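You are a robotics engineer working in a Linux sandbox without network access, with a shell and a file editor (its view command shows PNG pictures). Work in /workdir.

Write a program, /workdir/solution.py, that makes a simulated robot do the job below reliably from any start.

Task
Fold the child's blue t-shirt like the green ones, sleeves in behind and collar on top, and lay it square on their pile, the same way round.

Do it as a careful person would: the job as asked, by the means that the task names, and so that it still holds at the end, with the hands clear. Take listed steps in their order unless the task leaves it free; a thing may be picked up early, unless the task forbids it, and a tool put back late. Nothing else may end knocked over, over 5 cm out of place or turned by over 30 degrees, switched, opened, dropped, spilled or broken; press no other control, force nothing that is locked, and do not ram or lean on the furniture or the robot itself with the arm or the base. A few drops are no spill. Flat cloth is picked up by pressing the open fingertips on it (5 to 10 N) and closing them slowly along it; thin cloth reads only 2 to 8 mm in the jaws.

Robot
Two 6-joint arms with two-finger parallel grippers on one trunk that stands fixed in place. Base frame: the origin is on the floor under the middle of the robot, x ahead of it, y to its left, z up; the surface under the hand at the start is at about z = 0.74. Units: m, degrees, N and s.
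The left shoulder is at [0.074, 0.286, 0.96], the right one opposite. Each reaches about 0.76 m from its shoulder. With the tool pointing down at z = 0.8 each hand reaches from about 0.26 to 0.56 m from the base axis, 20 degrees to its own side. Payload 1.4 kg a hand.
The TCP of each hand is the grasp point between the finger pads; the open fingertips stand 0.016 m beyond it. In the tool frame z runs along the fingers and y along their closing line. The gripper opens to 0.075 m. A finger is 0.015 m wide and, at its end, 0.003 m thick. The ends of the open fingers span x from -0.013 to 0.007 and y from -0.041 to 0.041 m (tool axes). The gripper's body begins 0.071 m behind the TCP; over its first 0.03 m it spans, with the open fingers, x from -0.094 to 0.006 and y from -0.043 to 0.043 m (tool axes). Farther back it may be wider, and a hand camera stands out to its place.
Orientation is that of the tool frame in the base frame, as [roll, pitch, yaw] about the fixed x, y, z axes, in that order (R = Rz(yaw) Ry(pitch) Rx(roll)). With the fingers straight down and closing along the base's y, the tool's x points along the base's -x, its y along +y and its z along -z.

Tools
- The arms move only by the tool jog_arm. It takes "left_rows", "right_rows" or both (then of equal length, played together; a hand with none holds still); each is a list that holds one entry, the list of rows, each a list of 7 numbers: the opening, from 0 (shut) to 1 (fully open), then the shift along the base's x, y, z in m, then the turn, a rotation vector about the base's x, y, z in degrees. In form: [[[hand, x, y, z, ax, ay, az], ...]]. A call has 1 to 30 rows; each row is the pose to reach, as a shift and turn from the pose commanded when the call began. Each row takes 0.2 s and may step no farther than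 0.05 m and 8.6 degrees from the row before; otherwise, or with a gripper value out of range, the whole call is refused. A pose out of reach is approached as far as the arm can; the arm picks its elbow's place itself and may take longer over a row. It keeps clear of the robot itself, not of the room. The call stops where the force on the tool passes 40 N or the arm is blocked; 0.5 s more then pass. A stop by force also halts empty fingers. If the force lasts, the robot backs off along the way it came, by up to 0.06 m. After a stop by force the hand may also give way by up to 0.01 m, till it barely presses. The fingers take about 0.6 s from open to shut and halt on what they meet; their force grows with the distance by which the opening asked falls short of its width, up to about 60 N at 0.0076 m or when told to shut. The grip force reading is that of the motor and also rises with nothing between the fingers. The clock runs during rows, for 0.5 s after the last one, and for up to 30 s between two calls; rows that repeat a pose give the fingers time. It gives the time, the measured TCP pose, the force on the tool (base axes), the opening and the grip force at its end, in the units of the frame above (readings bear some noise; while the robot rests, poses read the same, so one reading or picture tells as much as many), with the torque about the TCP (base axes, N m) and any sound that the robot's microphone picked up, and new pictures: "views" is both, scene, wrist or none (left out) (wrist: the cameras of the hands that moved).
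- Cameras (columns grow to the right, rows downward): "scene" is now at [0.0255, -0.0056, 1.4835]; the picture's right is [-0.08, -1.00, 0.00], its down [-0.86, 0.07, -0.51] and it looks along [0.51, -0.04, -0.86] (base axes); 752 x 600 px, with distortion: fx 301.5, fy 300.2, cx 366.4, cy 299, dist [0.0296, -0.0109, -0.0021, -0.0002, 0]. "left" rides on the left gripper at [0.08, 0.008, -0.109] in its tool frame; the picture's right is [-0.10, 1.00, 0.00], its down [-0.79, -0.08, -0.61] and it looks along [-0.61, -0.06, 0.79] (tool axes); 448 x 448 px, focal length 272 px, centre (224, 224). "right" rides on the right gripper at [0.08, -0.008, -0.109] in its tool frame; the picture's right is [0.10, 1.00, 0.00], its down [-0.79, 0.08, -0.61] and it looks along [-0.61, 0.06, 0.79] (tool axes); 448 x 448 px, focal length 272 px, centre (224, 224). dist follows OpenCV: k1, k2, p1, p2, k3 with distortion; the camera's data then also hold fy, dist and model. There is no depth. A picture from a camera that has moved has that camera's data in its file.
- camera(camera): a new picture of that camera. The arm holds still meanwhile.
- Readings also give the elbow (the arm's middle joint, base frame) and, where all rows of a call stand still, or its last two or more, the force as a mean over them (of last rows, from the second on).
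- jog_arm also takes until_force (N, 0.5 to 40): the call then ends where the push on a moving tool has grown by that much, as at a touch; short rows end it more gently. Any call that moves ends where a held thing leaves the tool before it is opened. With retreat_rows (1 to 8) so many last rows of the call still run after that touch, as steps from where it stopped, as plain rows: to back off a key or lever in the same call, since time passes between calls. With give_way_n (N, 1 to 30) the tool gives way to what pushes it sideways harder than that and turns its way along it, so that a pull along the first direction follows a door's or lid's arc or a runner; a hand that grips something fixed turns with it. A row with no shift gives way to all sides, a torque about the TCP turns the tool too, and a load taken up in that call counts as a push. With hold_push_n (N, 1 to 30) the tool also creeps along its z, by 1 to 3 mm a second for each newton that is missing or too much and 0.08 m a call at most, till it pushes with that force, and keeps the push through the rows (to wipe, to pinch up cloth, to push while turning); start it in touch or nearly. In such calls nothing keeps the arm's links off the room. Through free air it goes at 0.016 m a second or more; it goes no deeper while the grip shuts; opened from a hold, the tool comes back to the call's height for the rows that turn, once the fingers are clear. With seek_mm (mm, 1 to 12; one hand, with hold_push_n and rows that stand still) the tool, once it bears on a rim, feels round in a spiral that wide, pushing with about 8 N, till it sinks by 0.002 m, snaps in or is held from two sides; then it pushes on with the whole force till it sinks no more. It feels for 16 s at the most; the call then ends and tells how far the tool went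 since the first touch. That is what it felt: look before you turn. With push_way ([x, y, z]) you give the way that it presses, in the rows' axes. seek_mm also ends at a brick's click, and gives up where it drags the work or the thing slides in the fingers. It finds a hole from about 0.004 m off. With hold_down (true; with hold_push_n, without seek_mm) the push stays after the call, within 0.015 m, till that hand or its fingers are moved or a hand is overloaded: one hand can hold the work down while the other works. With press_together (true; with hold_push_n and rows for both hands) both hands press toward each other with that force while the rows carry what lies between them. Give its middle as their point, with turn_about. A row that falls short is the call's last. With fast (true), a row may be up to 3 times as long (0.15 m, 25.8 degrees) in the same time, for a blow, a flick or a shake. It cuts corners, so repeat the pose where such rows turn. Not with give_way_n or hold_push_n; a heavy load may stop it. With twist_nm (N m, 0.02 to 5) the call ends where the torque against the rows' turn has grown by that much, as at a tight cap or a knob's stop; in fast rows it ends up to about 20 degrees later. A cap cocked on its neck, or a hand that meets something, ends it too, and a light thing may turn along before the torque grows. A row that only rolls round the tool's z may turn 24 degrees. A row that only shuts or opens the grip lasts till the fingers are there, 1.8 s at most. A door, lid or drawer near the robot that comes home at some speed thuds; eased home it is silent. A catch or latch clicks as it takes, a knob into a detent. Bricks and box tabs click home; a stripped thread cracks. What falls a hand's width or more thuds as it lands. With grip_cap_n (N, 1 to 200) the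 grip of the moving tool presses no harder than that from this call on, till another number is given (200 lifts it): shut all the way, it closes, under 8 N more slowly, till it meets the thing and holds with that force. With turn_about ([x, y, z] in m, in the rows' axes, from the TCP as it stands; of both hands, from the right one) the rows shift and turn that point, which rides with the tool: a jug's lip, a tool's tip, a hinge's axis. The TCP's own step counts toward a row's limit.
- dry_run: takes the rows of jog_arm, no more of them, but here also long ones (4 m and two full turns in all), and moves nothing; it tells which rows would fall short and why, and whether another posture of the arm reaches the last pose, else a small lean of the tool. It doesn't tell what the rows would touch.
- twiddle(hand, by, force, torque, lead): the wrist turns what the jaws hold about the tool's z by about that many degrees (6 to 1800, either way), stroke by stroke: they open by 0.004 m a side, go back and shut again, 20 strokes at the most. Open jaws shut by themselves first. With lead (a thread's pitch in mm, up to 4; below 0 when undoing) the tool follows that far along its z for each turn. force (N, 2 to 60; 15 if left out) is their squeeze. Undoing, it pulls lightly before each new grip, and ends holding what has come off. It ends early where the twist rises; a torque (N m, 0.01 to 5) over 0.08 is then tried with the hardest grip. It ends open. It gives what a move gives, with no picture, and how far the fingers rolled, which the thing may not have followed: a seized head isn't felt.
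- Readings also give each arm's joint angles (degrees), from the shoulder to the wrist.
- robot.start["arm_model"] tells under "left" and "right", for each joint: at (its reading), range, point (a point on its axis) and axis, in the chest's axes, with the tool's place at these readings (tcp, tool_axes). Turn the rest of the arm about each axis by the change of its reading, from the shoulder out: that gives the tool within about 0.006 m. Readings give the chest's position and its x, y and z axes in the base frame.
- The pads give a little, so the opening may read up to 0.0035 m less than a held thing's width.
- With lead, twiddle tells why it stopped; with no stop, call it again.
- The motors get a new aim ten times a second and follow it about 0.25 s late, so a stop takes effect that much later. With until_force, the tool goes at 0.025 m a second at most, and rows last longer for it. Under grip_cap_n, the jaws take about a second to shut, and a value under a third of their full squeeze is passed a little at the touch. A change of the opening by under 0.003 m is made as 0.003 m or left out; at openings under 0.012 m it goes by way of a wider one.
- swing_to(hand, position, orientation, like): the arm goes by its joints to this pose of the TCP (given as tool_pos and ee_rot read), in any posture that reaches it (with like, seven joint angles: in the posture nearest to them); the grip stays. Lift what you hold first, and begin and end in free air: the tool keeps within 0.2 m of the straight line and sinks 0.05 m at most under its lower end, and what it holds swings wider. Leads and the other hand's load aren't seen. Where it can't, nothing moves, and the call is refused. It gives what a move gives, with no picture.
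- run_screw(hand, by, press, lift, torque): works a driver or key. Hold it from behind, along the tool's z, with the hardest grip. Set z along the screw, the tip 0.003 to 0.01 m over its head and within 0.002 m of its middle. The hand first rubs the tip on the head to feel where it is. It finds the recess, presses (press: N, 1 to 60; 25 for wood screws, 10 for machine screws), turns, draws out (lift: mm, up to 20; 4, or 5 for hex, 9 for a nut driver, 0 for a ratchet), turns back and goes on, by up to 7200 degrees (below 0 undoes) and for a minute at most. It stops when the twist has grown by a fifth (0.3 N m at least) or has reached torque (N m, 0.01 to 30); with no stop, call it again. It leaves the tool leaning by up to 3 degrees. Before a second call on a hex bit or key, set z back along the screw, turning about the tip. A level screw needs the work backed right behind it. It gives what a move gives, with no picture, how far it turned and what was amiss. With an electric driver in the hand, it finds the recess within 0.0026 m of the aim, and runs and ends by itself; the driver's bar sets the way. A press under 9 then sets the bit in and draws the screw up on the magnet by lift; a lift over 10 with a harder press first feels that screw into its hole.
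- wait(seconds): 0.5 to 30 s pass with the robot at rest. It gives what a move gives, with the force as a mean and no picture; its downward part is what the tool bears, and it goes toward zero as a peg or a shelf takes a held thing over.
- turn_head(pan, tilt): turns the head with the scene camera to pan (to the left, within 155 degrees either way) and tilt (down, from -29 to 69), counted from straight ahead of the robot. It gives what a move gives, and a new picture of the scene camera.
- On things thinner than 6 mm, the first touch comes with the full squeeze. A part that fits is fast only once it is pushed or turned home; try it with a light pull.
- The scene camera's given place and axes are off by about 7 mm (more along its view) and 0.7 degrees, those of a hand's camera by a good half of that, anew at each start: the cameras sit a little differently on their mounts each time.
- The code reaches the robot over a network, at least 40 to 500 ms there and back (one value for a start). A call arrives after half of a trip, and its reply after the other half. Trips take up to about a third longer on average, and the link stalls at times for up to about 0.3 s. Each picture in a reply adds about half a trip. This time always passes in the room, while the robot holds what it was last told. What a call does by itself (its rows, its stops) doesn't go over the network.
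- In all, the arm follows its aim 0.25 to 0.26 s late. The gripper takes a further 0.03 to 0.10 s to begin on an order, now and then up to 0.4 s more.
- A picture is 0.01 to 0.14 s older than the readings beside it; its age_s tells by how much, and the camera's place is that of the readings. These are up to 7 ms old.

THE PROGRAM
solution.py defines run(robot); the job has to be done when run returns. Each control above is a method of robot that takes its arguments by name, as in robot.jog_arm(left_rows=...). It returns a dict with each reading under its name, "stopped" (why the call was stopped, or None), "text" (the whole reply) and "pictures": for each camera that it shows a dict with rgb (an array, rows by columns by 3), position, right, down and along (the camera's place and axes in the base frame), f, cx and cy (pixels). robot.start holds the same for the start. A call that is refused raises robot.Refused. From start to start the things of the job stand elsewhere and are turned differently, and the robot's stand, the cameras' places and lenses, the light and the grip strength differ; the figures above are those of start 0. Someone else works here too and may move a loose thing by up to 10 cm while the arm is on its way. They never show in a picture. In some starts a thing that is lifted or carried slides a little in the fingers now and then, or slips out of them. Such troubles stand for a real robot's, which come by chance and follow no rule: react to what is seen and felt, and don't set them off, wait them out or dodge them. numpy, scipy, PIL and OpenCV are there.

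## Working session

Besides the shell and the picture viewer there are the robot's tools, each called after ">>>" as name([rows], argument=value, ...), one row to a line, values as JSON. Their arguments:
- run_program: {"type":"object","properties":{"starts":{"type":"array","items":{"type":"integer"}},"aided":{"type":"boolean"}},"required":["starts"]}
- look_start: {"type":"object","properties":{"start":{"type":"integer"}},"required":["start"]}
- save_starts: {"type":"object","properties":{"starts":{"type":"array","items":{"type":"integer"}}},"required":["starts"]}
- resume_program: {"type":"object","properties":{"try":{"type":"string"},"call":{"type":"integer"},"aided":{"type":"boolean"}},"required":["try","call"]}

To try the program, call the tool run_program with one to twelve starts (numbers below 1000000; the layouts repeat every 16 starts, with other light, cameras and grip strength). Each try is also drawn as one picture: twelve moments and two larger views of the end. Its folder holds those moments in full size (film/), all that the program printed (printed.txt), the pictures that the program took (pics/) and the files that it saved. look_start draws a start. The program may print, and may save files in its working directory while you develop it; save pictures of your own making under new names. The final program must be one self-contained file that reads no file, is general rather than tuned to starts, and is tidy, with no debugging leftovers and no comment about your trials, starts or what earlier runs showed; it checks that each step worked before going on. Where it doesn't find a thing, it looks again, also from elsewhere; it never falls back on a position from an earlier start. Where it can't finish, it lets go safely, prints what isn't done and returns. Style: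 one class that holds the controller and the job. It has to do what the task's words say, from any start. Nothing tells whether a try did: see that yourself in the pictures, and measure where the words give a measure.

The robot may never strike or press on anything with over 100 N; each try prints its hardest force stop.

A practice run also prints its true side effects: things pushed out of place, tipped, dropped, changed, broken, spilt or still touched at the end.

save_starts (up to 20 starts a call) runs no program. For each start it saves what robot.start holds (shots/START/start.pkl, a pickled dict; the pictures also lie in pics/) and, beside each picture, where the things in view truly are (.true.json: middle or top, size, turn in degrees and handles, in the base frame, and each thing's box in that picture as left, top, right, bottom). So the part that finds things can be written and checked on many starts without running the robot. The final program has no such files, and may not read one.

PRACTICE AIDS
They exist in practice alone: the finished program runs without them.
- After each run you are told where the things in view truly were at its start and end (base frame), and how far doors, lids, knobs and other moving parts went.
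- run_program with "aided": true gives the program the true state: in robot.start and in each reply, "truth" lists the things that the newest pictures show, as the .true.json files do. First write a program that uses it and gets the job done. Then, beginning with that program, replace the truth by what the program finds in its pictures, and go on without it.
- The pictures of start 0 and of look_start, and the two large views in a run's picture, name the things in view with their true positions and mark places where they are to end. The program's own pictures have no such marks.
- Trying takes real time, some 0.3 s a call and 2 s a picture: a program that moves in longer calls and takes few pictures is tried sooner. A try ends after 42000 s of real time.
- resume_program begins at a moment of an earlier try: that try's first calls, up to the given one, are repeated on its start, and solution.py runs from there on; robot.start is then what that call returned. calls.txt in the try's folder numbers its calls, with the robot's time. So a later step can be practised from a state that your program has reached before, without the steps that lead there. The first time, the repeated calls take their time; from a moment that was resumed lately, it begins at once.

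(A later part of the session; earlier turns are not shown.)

View /workdir/tmp/r1.png

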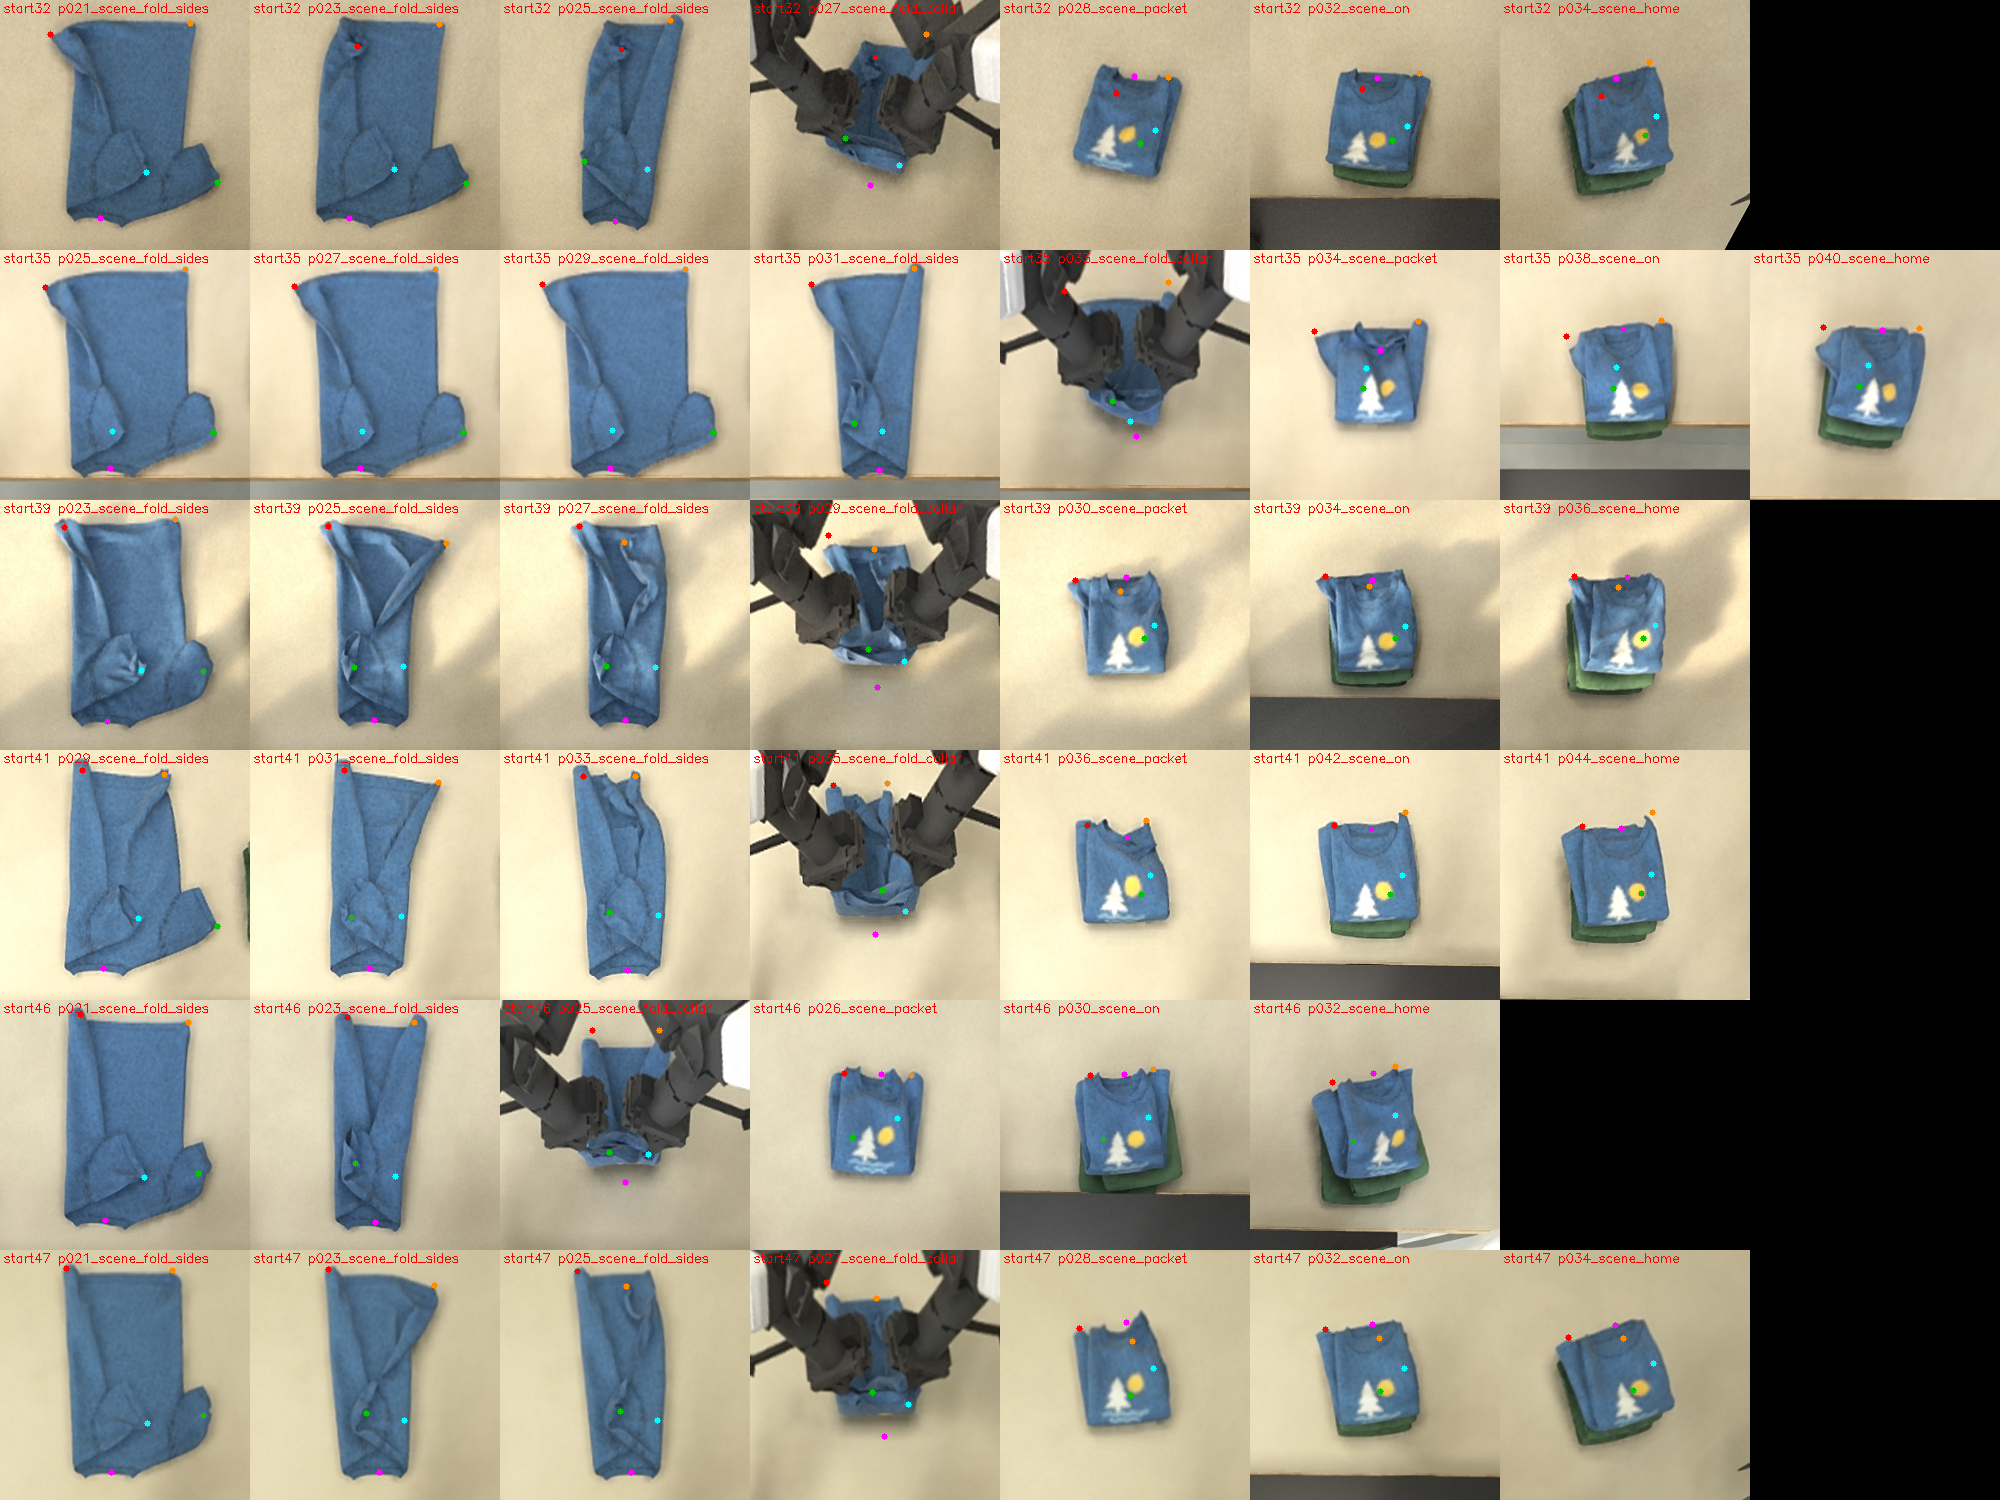

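View /workdir/tmp/r.png

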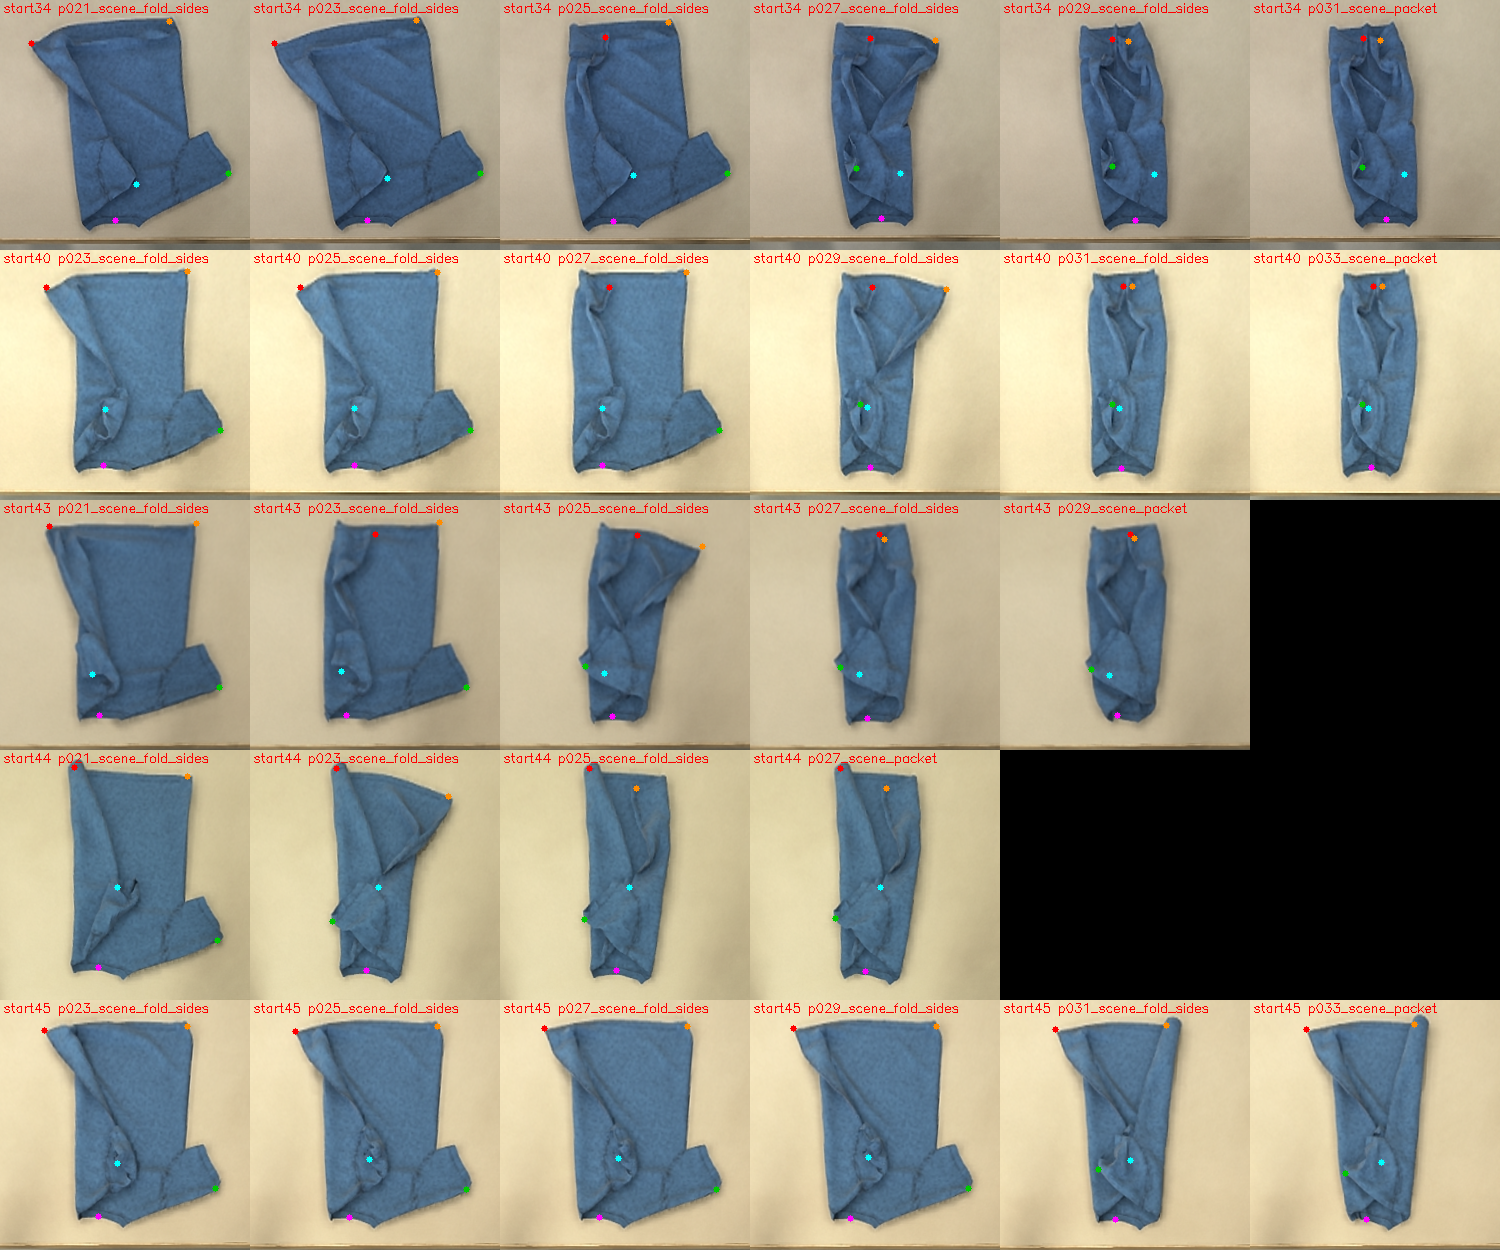

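```bash
cd /workdir; ls; wc -l src/*; cat src/a_head.py src/b_arms.py
```

```text
dev
pics
runs
shots
solution.py
src
src_033
start0
tmp
  114 src/a_head.py
  235 src/b_arms.py
  173 src/c_sight.py
  144 src/d_fit.py
  147 src/e_spread.py
  108 src/f_fold.py
   51 src/g_pile.py
   32 src/h_job.py
 1004 total
"""Folds the blue t-shirt and lays it on the pile of green ones."""
import itertools
import math
import re
from collections import namedtuple

import cv2
import numpy as np
from scipy.optimize import least_squares
from scipy.spatial.transform import Rotation

HANDS = ("left", "right")
SIDE = {"left": 1, "right": -1}
OTHER = {"left": "right", "right": "left"}
ARM_BASE = {"left": np.array([0.06, 0.3]), "right": np.array([0.06, -0.3])}
TABLE = 0.74
PILE_TOP = TABLE + 0.042
UP = np.array([0.0, 0.0, 1.0])
FINGERTIP = np.array([-0.003, 0.0, 0.016])
WRIST = np.array([-0.044, 0.0, -0.1663])
JAW = 0.075
# Balls (tool frame, radius) that cover fingers, gripper body, wrist and hand camera.
HAND_BALLS = np.array([
    [-0.004, 0, 0.004, 0.018], [-0.02, 0, -0.04, 0.04], [-0.044, 0, -0.085, 0.06],
    [-0.044, 0, -0.13, 0.035], [-0.044, 0, -0.166, 0.04], [0.085, 0, -0.112, 0.022],
    [0.04, 0, -0.12, 0.012]])

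# The shirt lying flat, as (toward the hem, across). One half: neck point, sleeve top, sleeve bottom, armpit, hem corner.
HALF_PATTERN = np.array([[-0.21, 0.05], [-0.122, 0.236], [-0.038, 0.197], [-0.045, 0.152], [0.213, 0.15]])
PATTERN = np.r_[HALF_PATTERN, HALF_PATTERN[::-1] * [1, -1], [[-0.195, 0]]]
NECK, SLEEVE, CUFF, ARMPIT, HEM = ([k, 9 - k] for k in range(5))
FOLD_COST = 0.12
HANG = 1.19
# Length and width of a folded shirt, and how far from the middle the sides are folded to give that width.
FOLDED = np.array([0.229, 0.189])
SIDE_FOLD = 0.083
TURNS = 7

Pile = namedtuple("Pile", "centre heading length width")


def norm(v):
    return np.linalg.norm(v, axis=-1)


def unit(degrees):
    return np.array([math.cos(math.radians(degrees)), math.sin(math.radians(degrees))])


def axes(heading):
    """Columns along and across the heading."""
    return np.c_[unit(heading), unit(heading + 90)]


def bearing(v):
    return math.degrees(math.atan2(v[1], v[0]))


def wrap(degrees, period=360):
    return (degrees + period / 2) % period - period / 2


def at(p, z):
    return np.array([p[0], p[1], z])


def turn(axis, degrees):
    return cv2.Rodrigues(np.multiply(axis, math.radians(degrees)))[0]


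def tool(heading=0.0, lean=0.0):
    """Fingers down, leant toward the heading and closing across it."""
    return turn(UP, heading) @ turn([0, 1, 0], -lean) @ np.diag([-1.0, 1, -1])


def project(cam, points):
    d = np.asarray(points, float) - cam["position"]
    z = np.maximum(d @ np.array(cam["along"]), 1e-3)
    x, y = d @ np.array(cam["right"]) / z, d @ np.array(cam["down"]) / z
    if "dist" in cam:
        k1, k2, p1, p2, k3 = cam["dist"]
        r2 = np.minimum(x * x + y * y, 4)
        g = 1 + k1 * r2 + k2 * r2 ** 2 + k3 * r2 ** 3
        x, y = (x * g + 2 * p1 * x * y + p2 * (r2 + 2 * x * x),
                y * g + p1 * (r2 + 2 * y * y) + 2 * p2 * x * y)
    return np.stack([cam["cx"] + cam["f"] * x, cam["cy"] + cam.get("fy", cam["f"]) * y], -1)


def on_plane(cam, pixels, z):
    lens = np.array([[cam["f"], 0, cam["cx"]], [0, cam.get("fy", cam["f"]), cam["cy"]], [0, 0, 1.0]])
    xy = cv2.undistortPoints(np.asarray(pixels, float).reshape(-1, 1, 2), lens,
                             np.array(cam.get("dist", np.zeros(5)), float)).reshape(-1, 2)
    ray = xy[:, :1] * cam["right"] + xy[:, 1:] * cam["down"] + cam["along"]
    length = (z - cam["position"][2]) / np.minimum(ray[:, 2], -0.05)
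    return (cam["position"] + ray * length[:, None])[:, :2]


class ShirtFolder:
    """Controller and job."""

    def __init__(self, robot):
        self.robot = robot
        self.reading = robot.start
        self.opening = {hand: 1.0 for hand in HANDS}
        self.tip_offset = {hand: np.zeros(3) for hand in HANDS}
        self.camera_error = np.zeros(6)
        self.aim = {}
        for hand in HANDS:
            self.adopt(hand)
        self.table = self.pile = self.home = self.cam = None
        self.origin, self.heading = None, 0.0
        self.released = {hand: np.zeros(2) for hand in HANDS}
        self.random = np.random.default_rng(0)

    # ---------------------------------------------------------------- arm model

    @staticmethod
    def azimuth(hand, p):
        return bearing(np.asarray(p)[:2] - ARM_BASE[hand])

    @staticmethod
    def joints(hand, tip, frame):
        """The six joint angles for a fingertip pose, and how far the arm is stretched."""
        x, y, z = (tip + frame @ (WRIST - FINGERTIP) - at(ARM_BASE[hand], 0.96)).tolist()
        swing = math.atan2(y, x)
        c, s = math.cos(swing), math.sin(swing)
        out, across, up = (np.array([[c, s, 0], [-s, c, 0], [0, 0, 1]]) @ frame).tolist()
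        yaw, pitch = math.asin(max(-1, min(1, across[2]))), math.atan2(out[2], -up[2])
        c, s = math.cos(pitch), math.sin(pitch)
        roll = math.atan2(c * out[1] + s * up[1], -c * out[0] - s * up[0])
        r, h = math.hypot(x, y) - 0.02 - 0.074 * s, z + 0.074 * c
        stretch, upper, fore = math.hypot(r, h), 0.264, 0.2522
        d, line = max(0.05, min(stretch, upper + fore - 1e-6)), math.atan2(r, h)
        shoulder = line - math.acos((upper ** 2 + d * d - fore ** 2) / (2 * upper * d))
        elbow = line + math.acos((fore ** 2 + d * d - upper ** 2) / (2 * fore * d)) + 0.2402 - shoulder
        return np.degrees([swing, shoulder, elbow, math.pi - pitch - shoulder - elbow, yaw, roll]), stretch

    def slack(self, hand, tip, frame):
        """About how many degrees a pose lies inside the arm's limits."""
        q, stretch = self.joints(hand, tip, frame)
        return min((0.512 - stretch) * 500, 140 - abs(q[0]), 118 - q[1], q[1] + 88, 170 - q[2],
                   88 - abs(q[3]), 80 - abs(q[4]), 118 - abs(q[5]))

    def leant(self, hand, tip, frame, margin=4, heading=None):
        """The frame, leant (outward, or toward a heading) no more than it takes to reach the tip."""
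        axis = at(unit((self.azimuth(hand, tip) if heading is None else heading) - 90), 0)
        best, most = frame, -np.inf
        for lean in sorted(range(-60, 111, 2), key=lambda a: abs(a - 0.1)):
            candidate = turn(axis, lean) @ frame
            slack = self.slack(hand, tip, candidate)
            if slack >= margin:
                return candidate
            if slack > most:
                best, most = candidate, slack
        return best

    def balls(self, hand, tip, frame):
        """Balls that cover the hand and the arm."""
        q, _ = self.joints(hand, tip, frame)
        out = at(unit(q[0]), 0)

        def link(degrees):
            return out * np.sin(np.radians(degrees)) + UP * np.cos(np.radians(degrees))

        shoulder = at(ARM_BASE[hand], 0.96) + 0.02 * out
        elbow = shoulder + 0.264 * link(q[1])
        crook = elbow + 0.06 * link(q[1] + q[2] - 90)
        wrist = crook + 0.245 * link(q[1] + q[2])
        centres = tip + (HAND_BALLS[:, :3] - FINGERTIP) @ frame.T
        arm = [(centres[4] + 0.045 * link(q[1:4].sum() - 90), 0.04), (wrist, 0.048), (elbow, 0.05),
               ((elbow + shoulder) / 2, 0.04)] + [(wrist + (crook - wrist) * k / 4, 0.04) for k in (1, 2, 3, 4)]
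        return np.r_[np.c_[centres, HAND_BALLS[:, 3]], [[*centre, radius] for centre, radius in arm]]

    def clearance(self, poses):
        """The least room between the arms, the robot's mounting plate and the table."""
        left, right = (self.balls(hand, *poses.get(hand, self.aim[hand])[:2]) for hand in HANDS)
        both = np.r_[left[1:9], right[1:9]]
        arms = (norm(left[:, None, :3] - right[None, :, :3]) - left[:, None, 3] - right[None, :, 3]).min()
        plate = norm(np.maximum(np.abs(both[:, :3] - [0, 0, 0.87]) - [0.15, 0.41, 0.015], 0)) - both[:, 3]
        rear = np.r_[left[4:9], right[4:9]]
        return min(arms - 0.02, plate.min(), (rear[:, 2] - rear[:, 3]).min() - TABLE)

    # ---------------------------------------------------------------- moving

    def frame(self, hand):
        return Rotation.from_euler("xyz", self.reading[hand + "_ee_rot"], degrees=True).as_matrix()

    def tip(self, hand):
        return np.array(self.reading[hand + "_tool_pos"]) + self.frame(hand) @ FINGERTIP + self.tip_offset[hand]

    def holds(self, hand):
        return self.opening[hand] == 0 and 0.0008 < self.reading[hand + "_gripper_width"] < 0.025

    def adopt(self, hand):
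        self.aim[hand] = (self.tip(hand), self.frame(hand))

    def between(self, hand, a, b, share):
        """A pose on the way from a to b; big turns go round the way that the wrist can."""
        change = Rotation.from_matrix(b[1] @ a[1].T).as_rotvec(degrees=True)
        if norm(change) > 90:
            ends = [self.joints(hand, *pose[:2])[0][5] for pose in (a, b)]
            middle = self.joints(hand, (a[0] + b[0]) / 2, turn(change, 0.5) @ a[1])[0][5]
            if abs(middle - np.mean(ends)) > 100:
                change *= 1 - 360 / norm(change)
        return a[0] + (b[0] - a[0]) * share, turn(change, share) @ a[1], b[2]

    def rows(self, ways, step=0.047):
        """Cuts ways, lists of (tip, frame[, opening[, rows]]) for each hand, into reachable rows."""
        def count(a, b):
            shift = norm(b[0] - a[0] - (b[1] - a[1]) @ FINGERTIP)
            change = np.degrees(Rotation.from_matrix(b[1] @ a[1].T).magnitude())
            return int(np.ceil(max(shift / step, change / 8.3, 1)))

        rows = [{hand: (*self.aim[hand], self.opening[hand]) for hand in ways}]
        for stage in zip(*ways.values()):
            start, goal, least = rows[-1], {}, 1
            for hand, (tip, frame, *more) in zip(ways, stage):
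                opening = more[0] if more and more[0] is not None else start[hand][2]
                goal[hand] = (np.asarray(tip, float), self.leant(hand, tip, frame, 2), opening)
                least = max([least] + more[1:])
            n = max([least] + [count(start[hand], goal[hand]) for hand in ways])
            for k in range(1, n + 1):
                last, row = rows[-1], {}
                for hand in ways:
                    tip, frame, opening = self.between(hand, start[hand], goal[hand], k / n)
                    row[hand] = (tip, self.leant(hand, tip, frame, 1), opening)
                m = max(count(last[hand], row[hand]) for hand in ways)
                rows += [{hand: self.between(hand, last[hand], row[hand], j / m) for hand in ways}
                         for j in range(1, m + 1)]
        return rows[1:]

    def orders(self, rows):
        """The rows as the robot takes them."""
        orders = {}
        for hand in rows[0]:
            tip0, frame0 = self.aim[hand]
            orders[hand + "_rows"] = [[
                [float(opening), *(tip - tip0 - (frame - frame0) @ FINGERTIP).tolist(),
                 *Rotation.from_matrix(frame @ frame0.T).as_rotvec(degrees=True).tolist()]
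                for tip, frame, opening in (row[hand] for row in rows)]]
        return orders

    def move(self, ways, step=0.047):
        """Plays the ways; tells whether the arms got through them."""
        rows = self.rows(ways, step)
        for first in range(0, len(rows), 30):
            batch = rows[first:first + 30]
            orders = self.orders(batch)
            for hand, (tip, frame, opening) in batch[-1].items():
                self.aim[hand], self.opening[hand] = (tip, frame), opening
            self.reading = self.robot.jog_arm(**orders)
            short = re.search(r"out of reach.*?row (\d+)", self.reading["text"])
            if self.reading["stopped"] or short and int(short[1]) < len(batch):
                for hand in ways:
                    self.adopt(hand)
                    if (width := self.reading[hand + "_gripper_width"]) > 0.012:
                        self.opening[hand] = min(1.0, width / JAW)
                return False
        return True

    @staticmethod
    def rest_pose(hand):
        return np.array([0.2, 0.55 * SIDE[hand], 0.98]), tool(60 * SIDE[hand], 10)

    def way_to_rest(self, hand, tip, frame):
        high = max(tip[2] + 0.01, 0.87)
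        middle, turned, _ = self.between(hand, (at(tip, high), frame, 0), (*self.rest_pose(hand), 0), 0.5)
        middle[0] = max(middle[0], 0.32)
        return [(at(tip, high), frame), (middle, turned), self.rest_pose(hand)]

    def rest(self, *hands):
        """Takes the hands up and out of the scene camera's view, one by one if they are in each other's way."""
        for group in [hands] + [[hand] for hand in hands] * 2:
            group = [hand for hand in group if norm(self.aim[hand][0] - self.rest_pose(hand)[0]) > 0.03]
            if group:
                self.move({hand: self.way_to_rest(hand, *self.aim[hand]) for hand in group})
        for hand in hands:
            if norm(self.tip(hand) - self.aim[hand][0]) > 0.006:
                self.adopt(hand)

    def is_free(self, ways):
        """Whether the arms can follow the ways without meeting the table, the robot or each other."""
        rows = self.rows(ways)
        if any(self.clearance(row) < -0.01 or min(self.slack(hand, *row[hand][:2]) for hand in row) < -1
               for row in rows):
            return False
        stride = math.ceil(len(rows) / 29)
        sample = rows[stride - 1:-1:stride] + rows[-1:]
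        try:
            return "fall short" not in self.robot.dry_run(**self.orders(sample))["text"]
        except self.robot.Refused:
            return False

    def grips(self, hand, p, closing, heading):
        """Poses that pinch at p with level fingertips, with their costs, best first.

        The jaws should close along the first bearing, and the hand should have the heading.
        """
        tip, found = at(p, TABLE), []
        for way, lean in itertools.product(self.azimuth(hand, p) + np.arange(-110, 111, 10), (0, 24)):
            frame = self.leant(hand, tip + 0.02 * UP, tool(way, lean), 5, way)
            camera = tip + frame @ (HAND_BALLS[5, :3] - FINGERTIP)
            if self.slack(hand, tip, frame) > 2 and camera[2] - HAND_BALLS[5, 3] > TABLE + 0.003:
                cost = abs(wrap(way + 90 - closing, 180)) + 0.3 * abs(wrap(way - heading)) + 40 * (1 + frame[2, 2])
                found.append((cost, (tip, frame)))
        return sorted(found, key=lambda grip: grip[0])

    def way_to(self, hand, tip, frame, opening):
        near, turned, _ = self.between(hand, (*self.aim[hand], opening), (tip, frame, opening), 0.8)
        middle, halfway, _ = self.between(hand, (*self.aim[hand], opening), (tip, frame, opening), 0.45)
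        high = max(0.89, tip[2] + 0.1)
        return [(np.maximum(middle, [0.32, -1, high]), halfway, opening), (np.maximum(near, [0.28, -1, high]), turned),
                (tip + 0.07 * UP, frame), (tip + 0.02 * UP, frame)]

    def pressed(self, hand, tip, push):
        """Where to aim so that the soft arm presses on the tip's place with about that force."""
        depth = push * norm(tip[:2] - ARM_BASE[hand]) / 170
        return tip - at(unit(self.azimuth(hand, tip)), 0) * (0.65 * depth + 0.004) + UP * (0.003 - depth)

    def can_pinch(self, poses, then):
        """Whether the hands can pinch at the poses and go on along their ways."""
        return self.is_free({hand: self.way_to(hand, tip, frame, 0.5) + [(self.pressed(hand, tip, 5), frame, None, 3)]
                             + then[hand] for hand, (tip, frame) in poses.items()})

    def pinch(self, poses, opening=0.5, push=5.0):
        """Presses the open fingertips on the cloth and shuts them slowly along it; tells whether all hands hold."""
        ways = {hand: self.way_to(hand, tip, frame, opening) for hand, (tip, frame) in poses.items()}
        if not self.move(ways) or self.has_moved(self.blue):
            return False
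        for hand, (tip, frame) in poses.items():
            widths = [opening] * 2 + [opening * max(k, 0) / 6 for k in range(6, -2, -1)]
            ways[hand] = [(self.pressed(hand, tip, 0), frame)] + [
                (self.pressed(hand, tip, push) + 0.0025 * UP * (k % 2), frame, width) for k, width in enumerate(widths)]
        return self.move(ways) and all(map(self.holds, poses))

    def carry(self, ways, step=0.047):
        """Moves what the hands hold; tells whether they got through with it."""
        return self.move(ways, step) and all(map(self.holds, ways))

    def let_go(self, sweeps, opening=0.22):
        """Opens a little, strokes the cloth's edge flat along each hand's sweep and goes to rest."""
        ways = {}
        for hand, sweep in sweeps.items():
            tip, frame = self.aim[hand]
            end = tip + at(sweep, 0.002)
            ways[hand] = [(tip, frame, opening, 2), (end, frame, None, 2)] + self.way_to_rest(hand, end, frame)
            self.released[hand] = tip[:2]
        self.move(ways)
        self.rest(*sweeps)
```

```bash
cd /workdir; cat src/c_sight.py src/d_fit.py
```

```text
    # ---------------------------------------------------------------- seeing

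    @staticmethod
    def corrected(cam, error):
        twist = Rotation.from_rotvec(error[3:]).as_matrix()
        return dict(cam, position=cam["position"] + error[:3],
                    **{axis: twist @ cam[axis] for axis in ("right", "down", "along")})

    def look(self):
        return self.corrected(self.robot.camera(camera="scene")["pictures"]["scene"], self.camera_error)

    @staticmethod
    def channels(cam):
        return np.moveaxis(cv2.GaussianBlur(cam["rgb"].astype(np.float32), (0, 0), 0.7), 2, 0)

    def blue(self, cam):
        r, g, b = self.channels(cam)
        return (b - r > 0.12 * (b + r) + 3) & (b > g)

    def green(self, cam):
        r, g, b = self.channels(cam)
        mask = (g - r > 0.07 * (g + r) + 2) & (g - b > 0.07 * (g + b) + 2)
        return cv2.morphologyEx(mask.astype(np.uint8), cv2.MORPH_OPEN, np.ones((3, 3), np.uint8)) > 0

    @staticmethod
    def contour(mask):
        """The border of the largest patch in pixels, or None."""
        found, _ = cv2.findContours(mask.astype(np.uint8), cv2.RETR_EXTERNAL, cv2.CHAIN_APPROX_NONE)
        largest = max(found, key=cv2.contourArea, default=None)
        return largest[:, 0] if largest is not None and cv2.contourArea(largest) > 300 else None

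    def outline(self, cam, z=TABLE + 0.005):
        border = self.contour(self.blue(cam))
        return None if border is None else on_plane(cam, border, z)

    @staticmethod
    def top_view(cam, centre, heading, size, z, cell=0.002):
        """The picture as seen from above, with the heading up; size is (length, width)."""
        along, across = np.meshgrid(*(np.arange(s / 2, -s / 2, -cell) for s in size), indexing="ij")
        ground = centre + along[..., None] * unit(heading) + across[..., None] * unit(heading + 90)
        pixels = project(cam, np.dstack([ground, np.full(along.shape, z)])).astype(np.float32)
        return cv2.remap(np.ascontiguousarray(cam["rgb"]), pixels[..., 0], pixels[..., 1],
                         cv2.INTER_CUBIC).astype(np.float32)

    @staticmethod
    def rectangle(points):
        """Centre, heading of the long side, length and width of the rectangle that most points lie on."""
        centre, size, heading = cv2.minAreaRect(points.astype(np.float32))

        def misfit(x):
            local = np.abs((points - x[:2]) @ axes(x[2]))
            return (local - x[3:] / 2).max(axis=1)

        x = least_squares(misfit, [*centre, heading, *size], loss="cauchy", f_scale=0.003,
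                          x_scale=[0.01, 0.01, 3, 0.01, 0.01]).x
        if x[3] < x[4]:
            x[2:] = x[2] + 90, x[4], x[3]
        return x[:2], wrap(x[2], 180), x[3], x[4]

    @staticmethod
    def extent(points, heading):
        """Centre, length and width of the box round the points, with half a pixel added on every side."""
        low, high = (points @ axes(heading)).min(axis=0), (points @ axes(heading)).max(axis=0)
        return axes(heading) @ (low + high) / 2, *(high - low + 0.004)

    def find_table(self, cam, inside):
        """The table's near edge as (inward heading, distance from the origin), or None.

        It is the straight step from dark to light that lies nearest to the point inside.
        """
        cell, steps = 0.005, []
        for heading in np.arange(-70, 70.1, 1.0):
            view = self.top_view(cam, inside - unit(heading) * 0.26, heading, (0.4, 0.8), TABLE, cell)
            level = np.log(view.mean(axis=2) + 10)
            step = np.clip(level[:-3] - level[3:], -0.25, 0.25).mean(axis=1)
            steps += [(step[k], heading, 0.06 + (k + 1.5) * cell) for k in np.flatnonzero(step > 0.13)]
        if not steps:
            return None
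        nearest = min(gap for _, _, gap in steps)
        _, heading, gap = max(step for step in steps if step[2] < nearest + 0.02)
        return heading, inside @ unit(heading) - gap

    def find_pile(self, cam):
        """Centre, collar heading, length and width of the top green shirt, or None."""
        border = self.contour(self.green(cam))
        if border is None:
            return None
        mask = cv2.fillPoly(np.zeros(cam["rgb"].shape[:2], np.uint8), [border], 1) > 0
        shade = self.channels(cam)[1]
        face = (mask & (shade > 0.72 * np.median(shade[mask]))).astype(np.uint8)
        border = self.contour(cv2.morphologyEx(face, cv2.MORPH_OPEN, np.ones((5, 5), np.uint8)))
        if border is None:
            return None
        rim = on_plane(cam, border, PILE_TOP - 0.016)
        heading = self.rectangle(rim)[1]
        centre, length, width = self.extent(rim, heading)
        view = self.top_view(cam, centre, heading, (length - 0.05, 0.11), PILE_TOP - 0.01)[..., 1]
        detail = np.abs(cv2.GaussianBlur(view, (0, 0), 1.5) - cv2.GaussianBlur(view, (0, 0), 5))
        if detail[-25:].mean() > detail[:25].mean():
            heading = wrap(heading + 180)
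        return Pile(centre + 0.008 * unit(heading), heading, length, width)

    def survey(self, z=TABLE + 0.005):
        """Looks with the hands at rest; gives the shirt's outline."""
        self.rest(*HANDS)
        self.cam = self.look()
        return self.outline(self.cam, z)

    def has_moved(self, colour):
        """Whether the colour now shows where it did not at the last survey."""
        before = cv2.dilate(colour(self.cam).astype(np.uint8), np.ones((9, 9), np.uint8))
        return np.count_nonzero(colour(self.look()) & (before == 0)) > 250

    def shows_print(self, cam):
        """Whether there is a light picture within the blue."""
        blue = self.blue(cam)
        border = self.contour(blue)
        if border is None:
            return False
        inner = cv2.erode(cv2.fillPoly(np.zeros(blue.shape, np.uint8), [border], 1), np.ones((5, 5), np.uint8)) > 0
        red = self.channels(cam)[0]
        return np.count_nonzero(inner & ~blue & (red > 1.8 * np.median(red[blue]))) > 40

    def find_fingertips(self, cam, empty, tip, frame):
        """The pixel of the shut fingertips near where they are expected, from pictures with and without them."""
        expected = project(cam, tip)
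        way = expected - project(cam, tip - 0.04 * frame[:, 2])
        way /= norm(way)
        grid = np.stack(np.meshgrid(*(c + np.arange(-22, 22.1, 0.25) for c in expected)), -1).astype(np.float32)
        ratio = cam["rgb"].max(axis=2).astype(np.float32) / np.maximum(empty["rgb"].max(axis=2), 1)
        shade = cv2.remap(ratio, grid[..., 0], grid[..., 1], cv2.INTER_LINEAR)
        dark, light = np.percentile(shade, [2, 70])
        count, labels = cv2.connectedComponents((shade < (dark + light) / 2).astype(np.uint8))
        if count < 2 or dark > 0.6 * light:
            return None
        shank = norm(grid - expected + 12 * way) < 12
        pixels = grid[labels == max(range(1, count), key=lambda k: np.count_nonzero(shank & (labels == k)))]
        return pixels[pixels @ way > (pixels @ way).max() - 1.5].mean(axis=0)

    def calibrate(self):
        """Shows the fingertips to the scene camera, and fits its mounting error and each hand's offset."""
        empty, seen = self.cam, []
        plain = (empty["rgb"].max(axis=2) > 100) & ~self.blue(empty) & ~self.green(empty)
        plain = cv2.erode(plain.astype(np.uint8), np.ones((25, 25), np.uint8))
        for hand in HANDS:
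            places = [at(ARM_BASE[hand] + r * unit(a * SIDE[hand]), 0.84)
                      for r in (0.28, 0.36, 0.44) for a in range(-60, 31, 10)]
            places = [p for p in places if p[0] > 0.27 and plain[tuple(
                np.clip(project(empty, p)[::-1].astype(int), 0, np.subtract(plain.shape, 1)))]]
            for x, y in ((0.5, 0.3), (0.45, 0.1), (0.3, 0.05)):
                if not places:
                    break
                place = min(places, key=lambda p: norm(p[:2] - [x, y * SIDE[hand]]))
                places = [p for p in places if norm(p - place) > 0.08]
                frame = tool(self.azimuth(hand, place))
                self.move({hand: [(place + 0.05 * UP, frame, 0.0), (place, frame, None, 3)]})
                edge = self.tip(hand) + 0.01 * self.frame(hand)[:, 0]
                pixel = self.find_fingertips(self.look(), empty, edge, self.frame(hand))
                if pixel is not None:
                    seen.append((HANDS.index(hand), edge, pixel))
            self.rest(hand)

        def misfit(x):
            cam, offsets = self.corrected(empty, x[:6]), x[6:].reshape(2, 3)
            return np.concatenate([(project(cam, edge + offsets[k]) - pixel) / 1.2 for k, edge, pixel in seen]
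                                  + [x / ([0.007] * 3 + [0.01] * 3 + [0.003, 0.003, 0.002] * 2)])

        x = least_squares(misfit, np.zeros(12), loss="soft_l1", f_scale=2, x_scale=0.01).x
        self.camera_error = x[:6]
        for hand, offset in zip(HANDS, x[6:].reshape(2, 3) * [1, 1, 0]):
            self.tip_offset[hand] = offset
            self.aim[hand] = (self.aim[hand][0] + offset, self.aim[hand][1])

    # ---------------------------------------------------------------- reading the shirt's outline

    @staticmethod
    def resample(outline, count):
        ring = np.r_[outline, outline[:1]]
        walked = np.r_[0, np.cumsum(norm(np.diff(ring, axis=0)))]
        marks = np.linspace(0, walked[-1], count, endpoint=False)
        return np.c_[np.interp(marks, walked, ring[:, 0]), np.interp(marks, walked, ring[:, 1])]

    @staticmethod
    def distance_field(polygon, cell=0.004, reach=0.6):
        """A function that tells how far points (complex numbers) lie outside the polygon; negative inside."""
        origin, size = polygon.mean(axis=0) - reach, int(2 * reach / cell)
        corners = np.round((polygon - origin) / cell * 16).astype(np.int32)
        mask = cv2.fillPoly(np.zeros((size, size), np.uint8), [corners], 1, shift=4)
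        field = (cv2.distanceTransform(1 - mask, cv2.DIST_L2, 5) - cv2.distanceTransform(mask, cv2.DIST_L2, 5)
                 + mask) * np.float32(cell)
        shift = np.complex64(complex(*(origin - cell / 2)))

        def distance(points):
            index = (points - shift) * np.float32(1 / cell)
            return field[np.clip(index.imag, 0, size - 1).astype(np.int32),
                         np.clip(index.real, 0, size - 1).astype(np.int32)]
        return distance

    def explain(self, outline, folds):
        """Ways in which the pattern, folded so many times, could give the outline: costs and landmarks, best first.

        A guess holds the pattern's place, turn and shrinking, and each fold's direction and offset from the hull.
        """
        middle = outline.mean(axis=0)
        rim = (self.resample(outline - middle, 60) @ [1, 1j]).astype(np.complex64)
        in_pattern, in_outline = self.distance_field(PATTERN), self.distance_field(outline - middle)
        marks = (PATTERN @ [1, 1j]).astype(np.complex64)
        directions = np.exp(1j * np.radians(np.arange(360)))
        support = (((outline - middle) @ [1, 1j])[:, None] / directions).real.max(axis=0).astype(np.float32)

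        def judge(x):
            place, spin = x[:, :1] + 1j * x[:, 1:2], np.exp(1j * x[:, 2:3])
            long, wide = 1 - np.abs(x[:, 3:4]), 1 - np.abs(x[:, 4:5])
            lines = [(np.exp(1j * x[:, k:k + 1]), x[:, k + 1:k + 2] + support[
                np.round(np.degrees(x[:, k:k + 1])).astype(int) % 360]) for k in range(5, 5 + 2 * folds, 2)]

            def outside(points, lines):
                if not lines:
                    local = (points - place) * spin.conj()
                    return in_pattern(local.real / long + 1j * (local.imag / wide))
                normal, offset = lines[-1]
                beyond = (points * normal.conj()).real - offset
                return np.maximum(beyond, np.minimum(outside(points, lines[:-1]),
                                                     outside(points - 2 * beyond * normal, lines[:-1])))

            found = place + spin * (marks.real * long + 1j * (marks.imag * wide))
            for normal, offset in lines:
                found = found - 2 * np.maximum((found * normal.conj()).real - offset, 0) * normal
            cost = (np.log1p((outside(rim, lines) / 0.008) ** 2).mean(axis=1)
                    + 0.3 * np.log1p((np.maximum(in_outline(found), 0) / 0.01) ** 2).mean(axis=1)
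                    + 0.1 * ((x[:, 3] / 0.08) ** 2 + (x[:, 4] / 0.14) ** 2) + FOLD_COST * folds)
            return cost, found

        random = np.random.default_rng(0)
        count = (1500, 6000, 14000, 14000)[folds]
        hull = cv2.convexHull(outline.astype(np.float32))[:, 0] @ [1, 1j]
        sides = np.roll(hull, -1) - hull
        x = np.zeros((count, 5 + 2 * folds), np.float32)
        x[:, :2] = random.normal(0, 0.06 if folds else 0.02, (count, 2))
        x[:, 2] = random.uniform(0, 2 * np.pi, count)
        x[:, 5::2] = random.choice(np.angle(sides / 1j), (count, folds), p=np.abs(sides) / np.abs(sides).sum())
        spread = np.array([0.02, 0.02, 0.12, 0.03, 0.04] + [0.08, 0.005] * folds, np.float32)
        cost = judge(x)[0]
        for keep, rounds, size in ((count // 4, 8, 1.2), (count // 12, 25, 0.8), (200, 60, 0.5), (60, 120, 0.2)):
            best = np.argsort(cost)[:keep]
            x, cost = x[best], cost[best]
            for _ in range(rounds):
                step = random.standard_normal(x.shape, np.float32) * (random.random(x.shape) < 0.5)
                trial = x + step * spread * np.float32(size)
                new = judge(trial)[0]
                x[new < cost], cost = trial[new < cost], np.minimum(new, cost)
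        cost, found = judge(x[np.argsort(cost)])
        return cost, np.dstack([found.real, found.imag]) + middle

    def guesses(self, outline):
        """Weights and landmarks of the likely ways in which the shirt lies, best first."""
        cost, marks = (np.concatenate(part) for part in zip(*(self.explain(outline, folds) for folds in range(4))))
        best = np.argsort(cost)[:80]
        weights = np.exp((cost.min() - cost[best]) / 0.05)
        return weights / weights.sum(), marks[best]

    def corners(self, outline):
        """The outline's outward corners, each with the bearing in which it points."""
        ring = self.resample(outline, int(cv2.arcLength(outline.astype(np.float32), True) / 0.004))
        behind, ahead = np.roll(ring, 7, axis=0), np.roll(ring, -7, axis=0)
        chord, bulge = ahead - behind, ring - (ahead + behind) / 2
        outward = np.c_[chord[:, 1], -chord[:, 0]] * np.sign(cv2.contourArea(ring.astype(np.float32), True))
        height = (bulge * outward).sum(axis=1) / np.maximum(norm(chord), 1e-6)
        found = []
        for k in np.argsort(-height):
            if height[k] > 0.005 and all(norm(ring[k] - p) > 0.035 for p, _ in found):
                found.append((ring[k], bearing(outward[k])))
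        return found

    def holds_to_try(self, outline):
        """Pairs of corners to hang the shirt from, best first, each with the chance that it is the hem."""
        worth = np.zeros((len(PATTERN), len(PATTERN)))
        for first, second, value in ((HEM, NECK + SLEEVE + CUFF, 0.2), (NECK, SLEEVE + CUFF, 0.3),
                                     ([1, 2], [4, 7, 8], 0.5), ([7, 8], [5], 0.5), ([4], [5], 1.0)):
            worth[np.ix_(first, second)] = worth[np.ix_(second, first)] = value
        weights, marks = self.guesses(outline)
        weights = weights * np.clip((cv2.contourArea(outline.astype(np.float32)) - 0.035) / 0.03, 0, 1)
        corners, pairs = self.corners(outline), []
        there = [np.exp(-(norm(marks - p) / 0.045) ** 2) for p, _ in corners]
        for (a, at_a), (b, at_b) in itertools.combinations(zip(corners, there), 2):
            span = norm(a[0] - b[0])
            both = at_a[:, :, None] * at_b[:, None, :]
            hem = weights @ np.maximum(both[:, 4, 5], both[:, 5, 4])
            value = weights @ (both * worth).max(axis=(1, 2)) + 0.5 * span + self.random.normal(0, 0.01)
            again = all(min(norm(p - q) for q in self.released.values()) < 0.05 for p, _ in (a, b))
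            if span > 0.09:
                pairs.append((value - 0.25 * (again and hem < 0.5), hem, (a, b)))
        return [pair[1:] for pair in sorted(pairs, key=lambda pair: -pair[0])]


    def fit_flat(self, outline):
        """Neck and heading of the shirt lying flat with its collar near, and the share of its outline that fits."""
        start = PATTERN - [PATTERN[0, 0], 0]
        edge = np.roll(start, -1, axis=0) - start

        def misfit(x, points):
            along, across = ((points - x[:2]) @ axes(x[2])).T
            offset = np.c_[along / (1 + x[3]), (across - x[5] * along) / (1 + x[4])][:, None] - start
            share = np.clip((offset * edge).sum(axis=2) / norm(edge) ** 2, 0, 1)
            return np.r_[norm(offset - share[..., None] * edge).min(axis=1), 0.1 * x[3:]]

        def fit(points, centre, heading):
            return min((least_squares(misfit, [*(centre + across * unit(heading + 90)), heading + twist, 0, 0, 0],
                                      loss="cauchy", f_scale=0.005, x_scale=[0.01, 0.01, 3, 0.03, 0.03, 0.05],
                                      args=[points]) for twist in (-10, 10) for across in (-0.02, 0.02)),
                       key=lambda result: result.cost).x

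        rim = self.resample(outline, 400)
        whole = fit(rim[::2], self.extent(outline, self.heading)[0] - 0.21 * unit(self.heading), self.heading)
        neck = fit(rim[np.argsort(norm(rim - whole[:2]))[:44]], whole[:2], whole[2])[:2]
        waist = whole[:2] + axes(whole[2]) @ [0.33, 0.33 * whole[5]]
        return neck, bearing(waist - neck), np.mean(misfit(whole, rim)[:-3] < 0.012)
```

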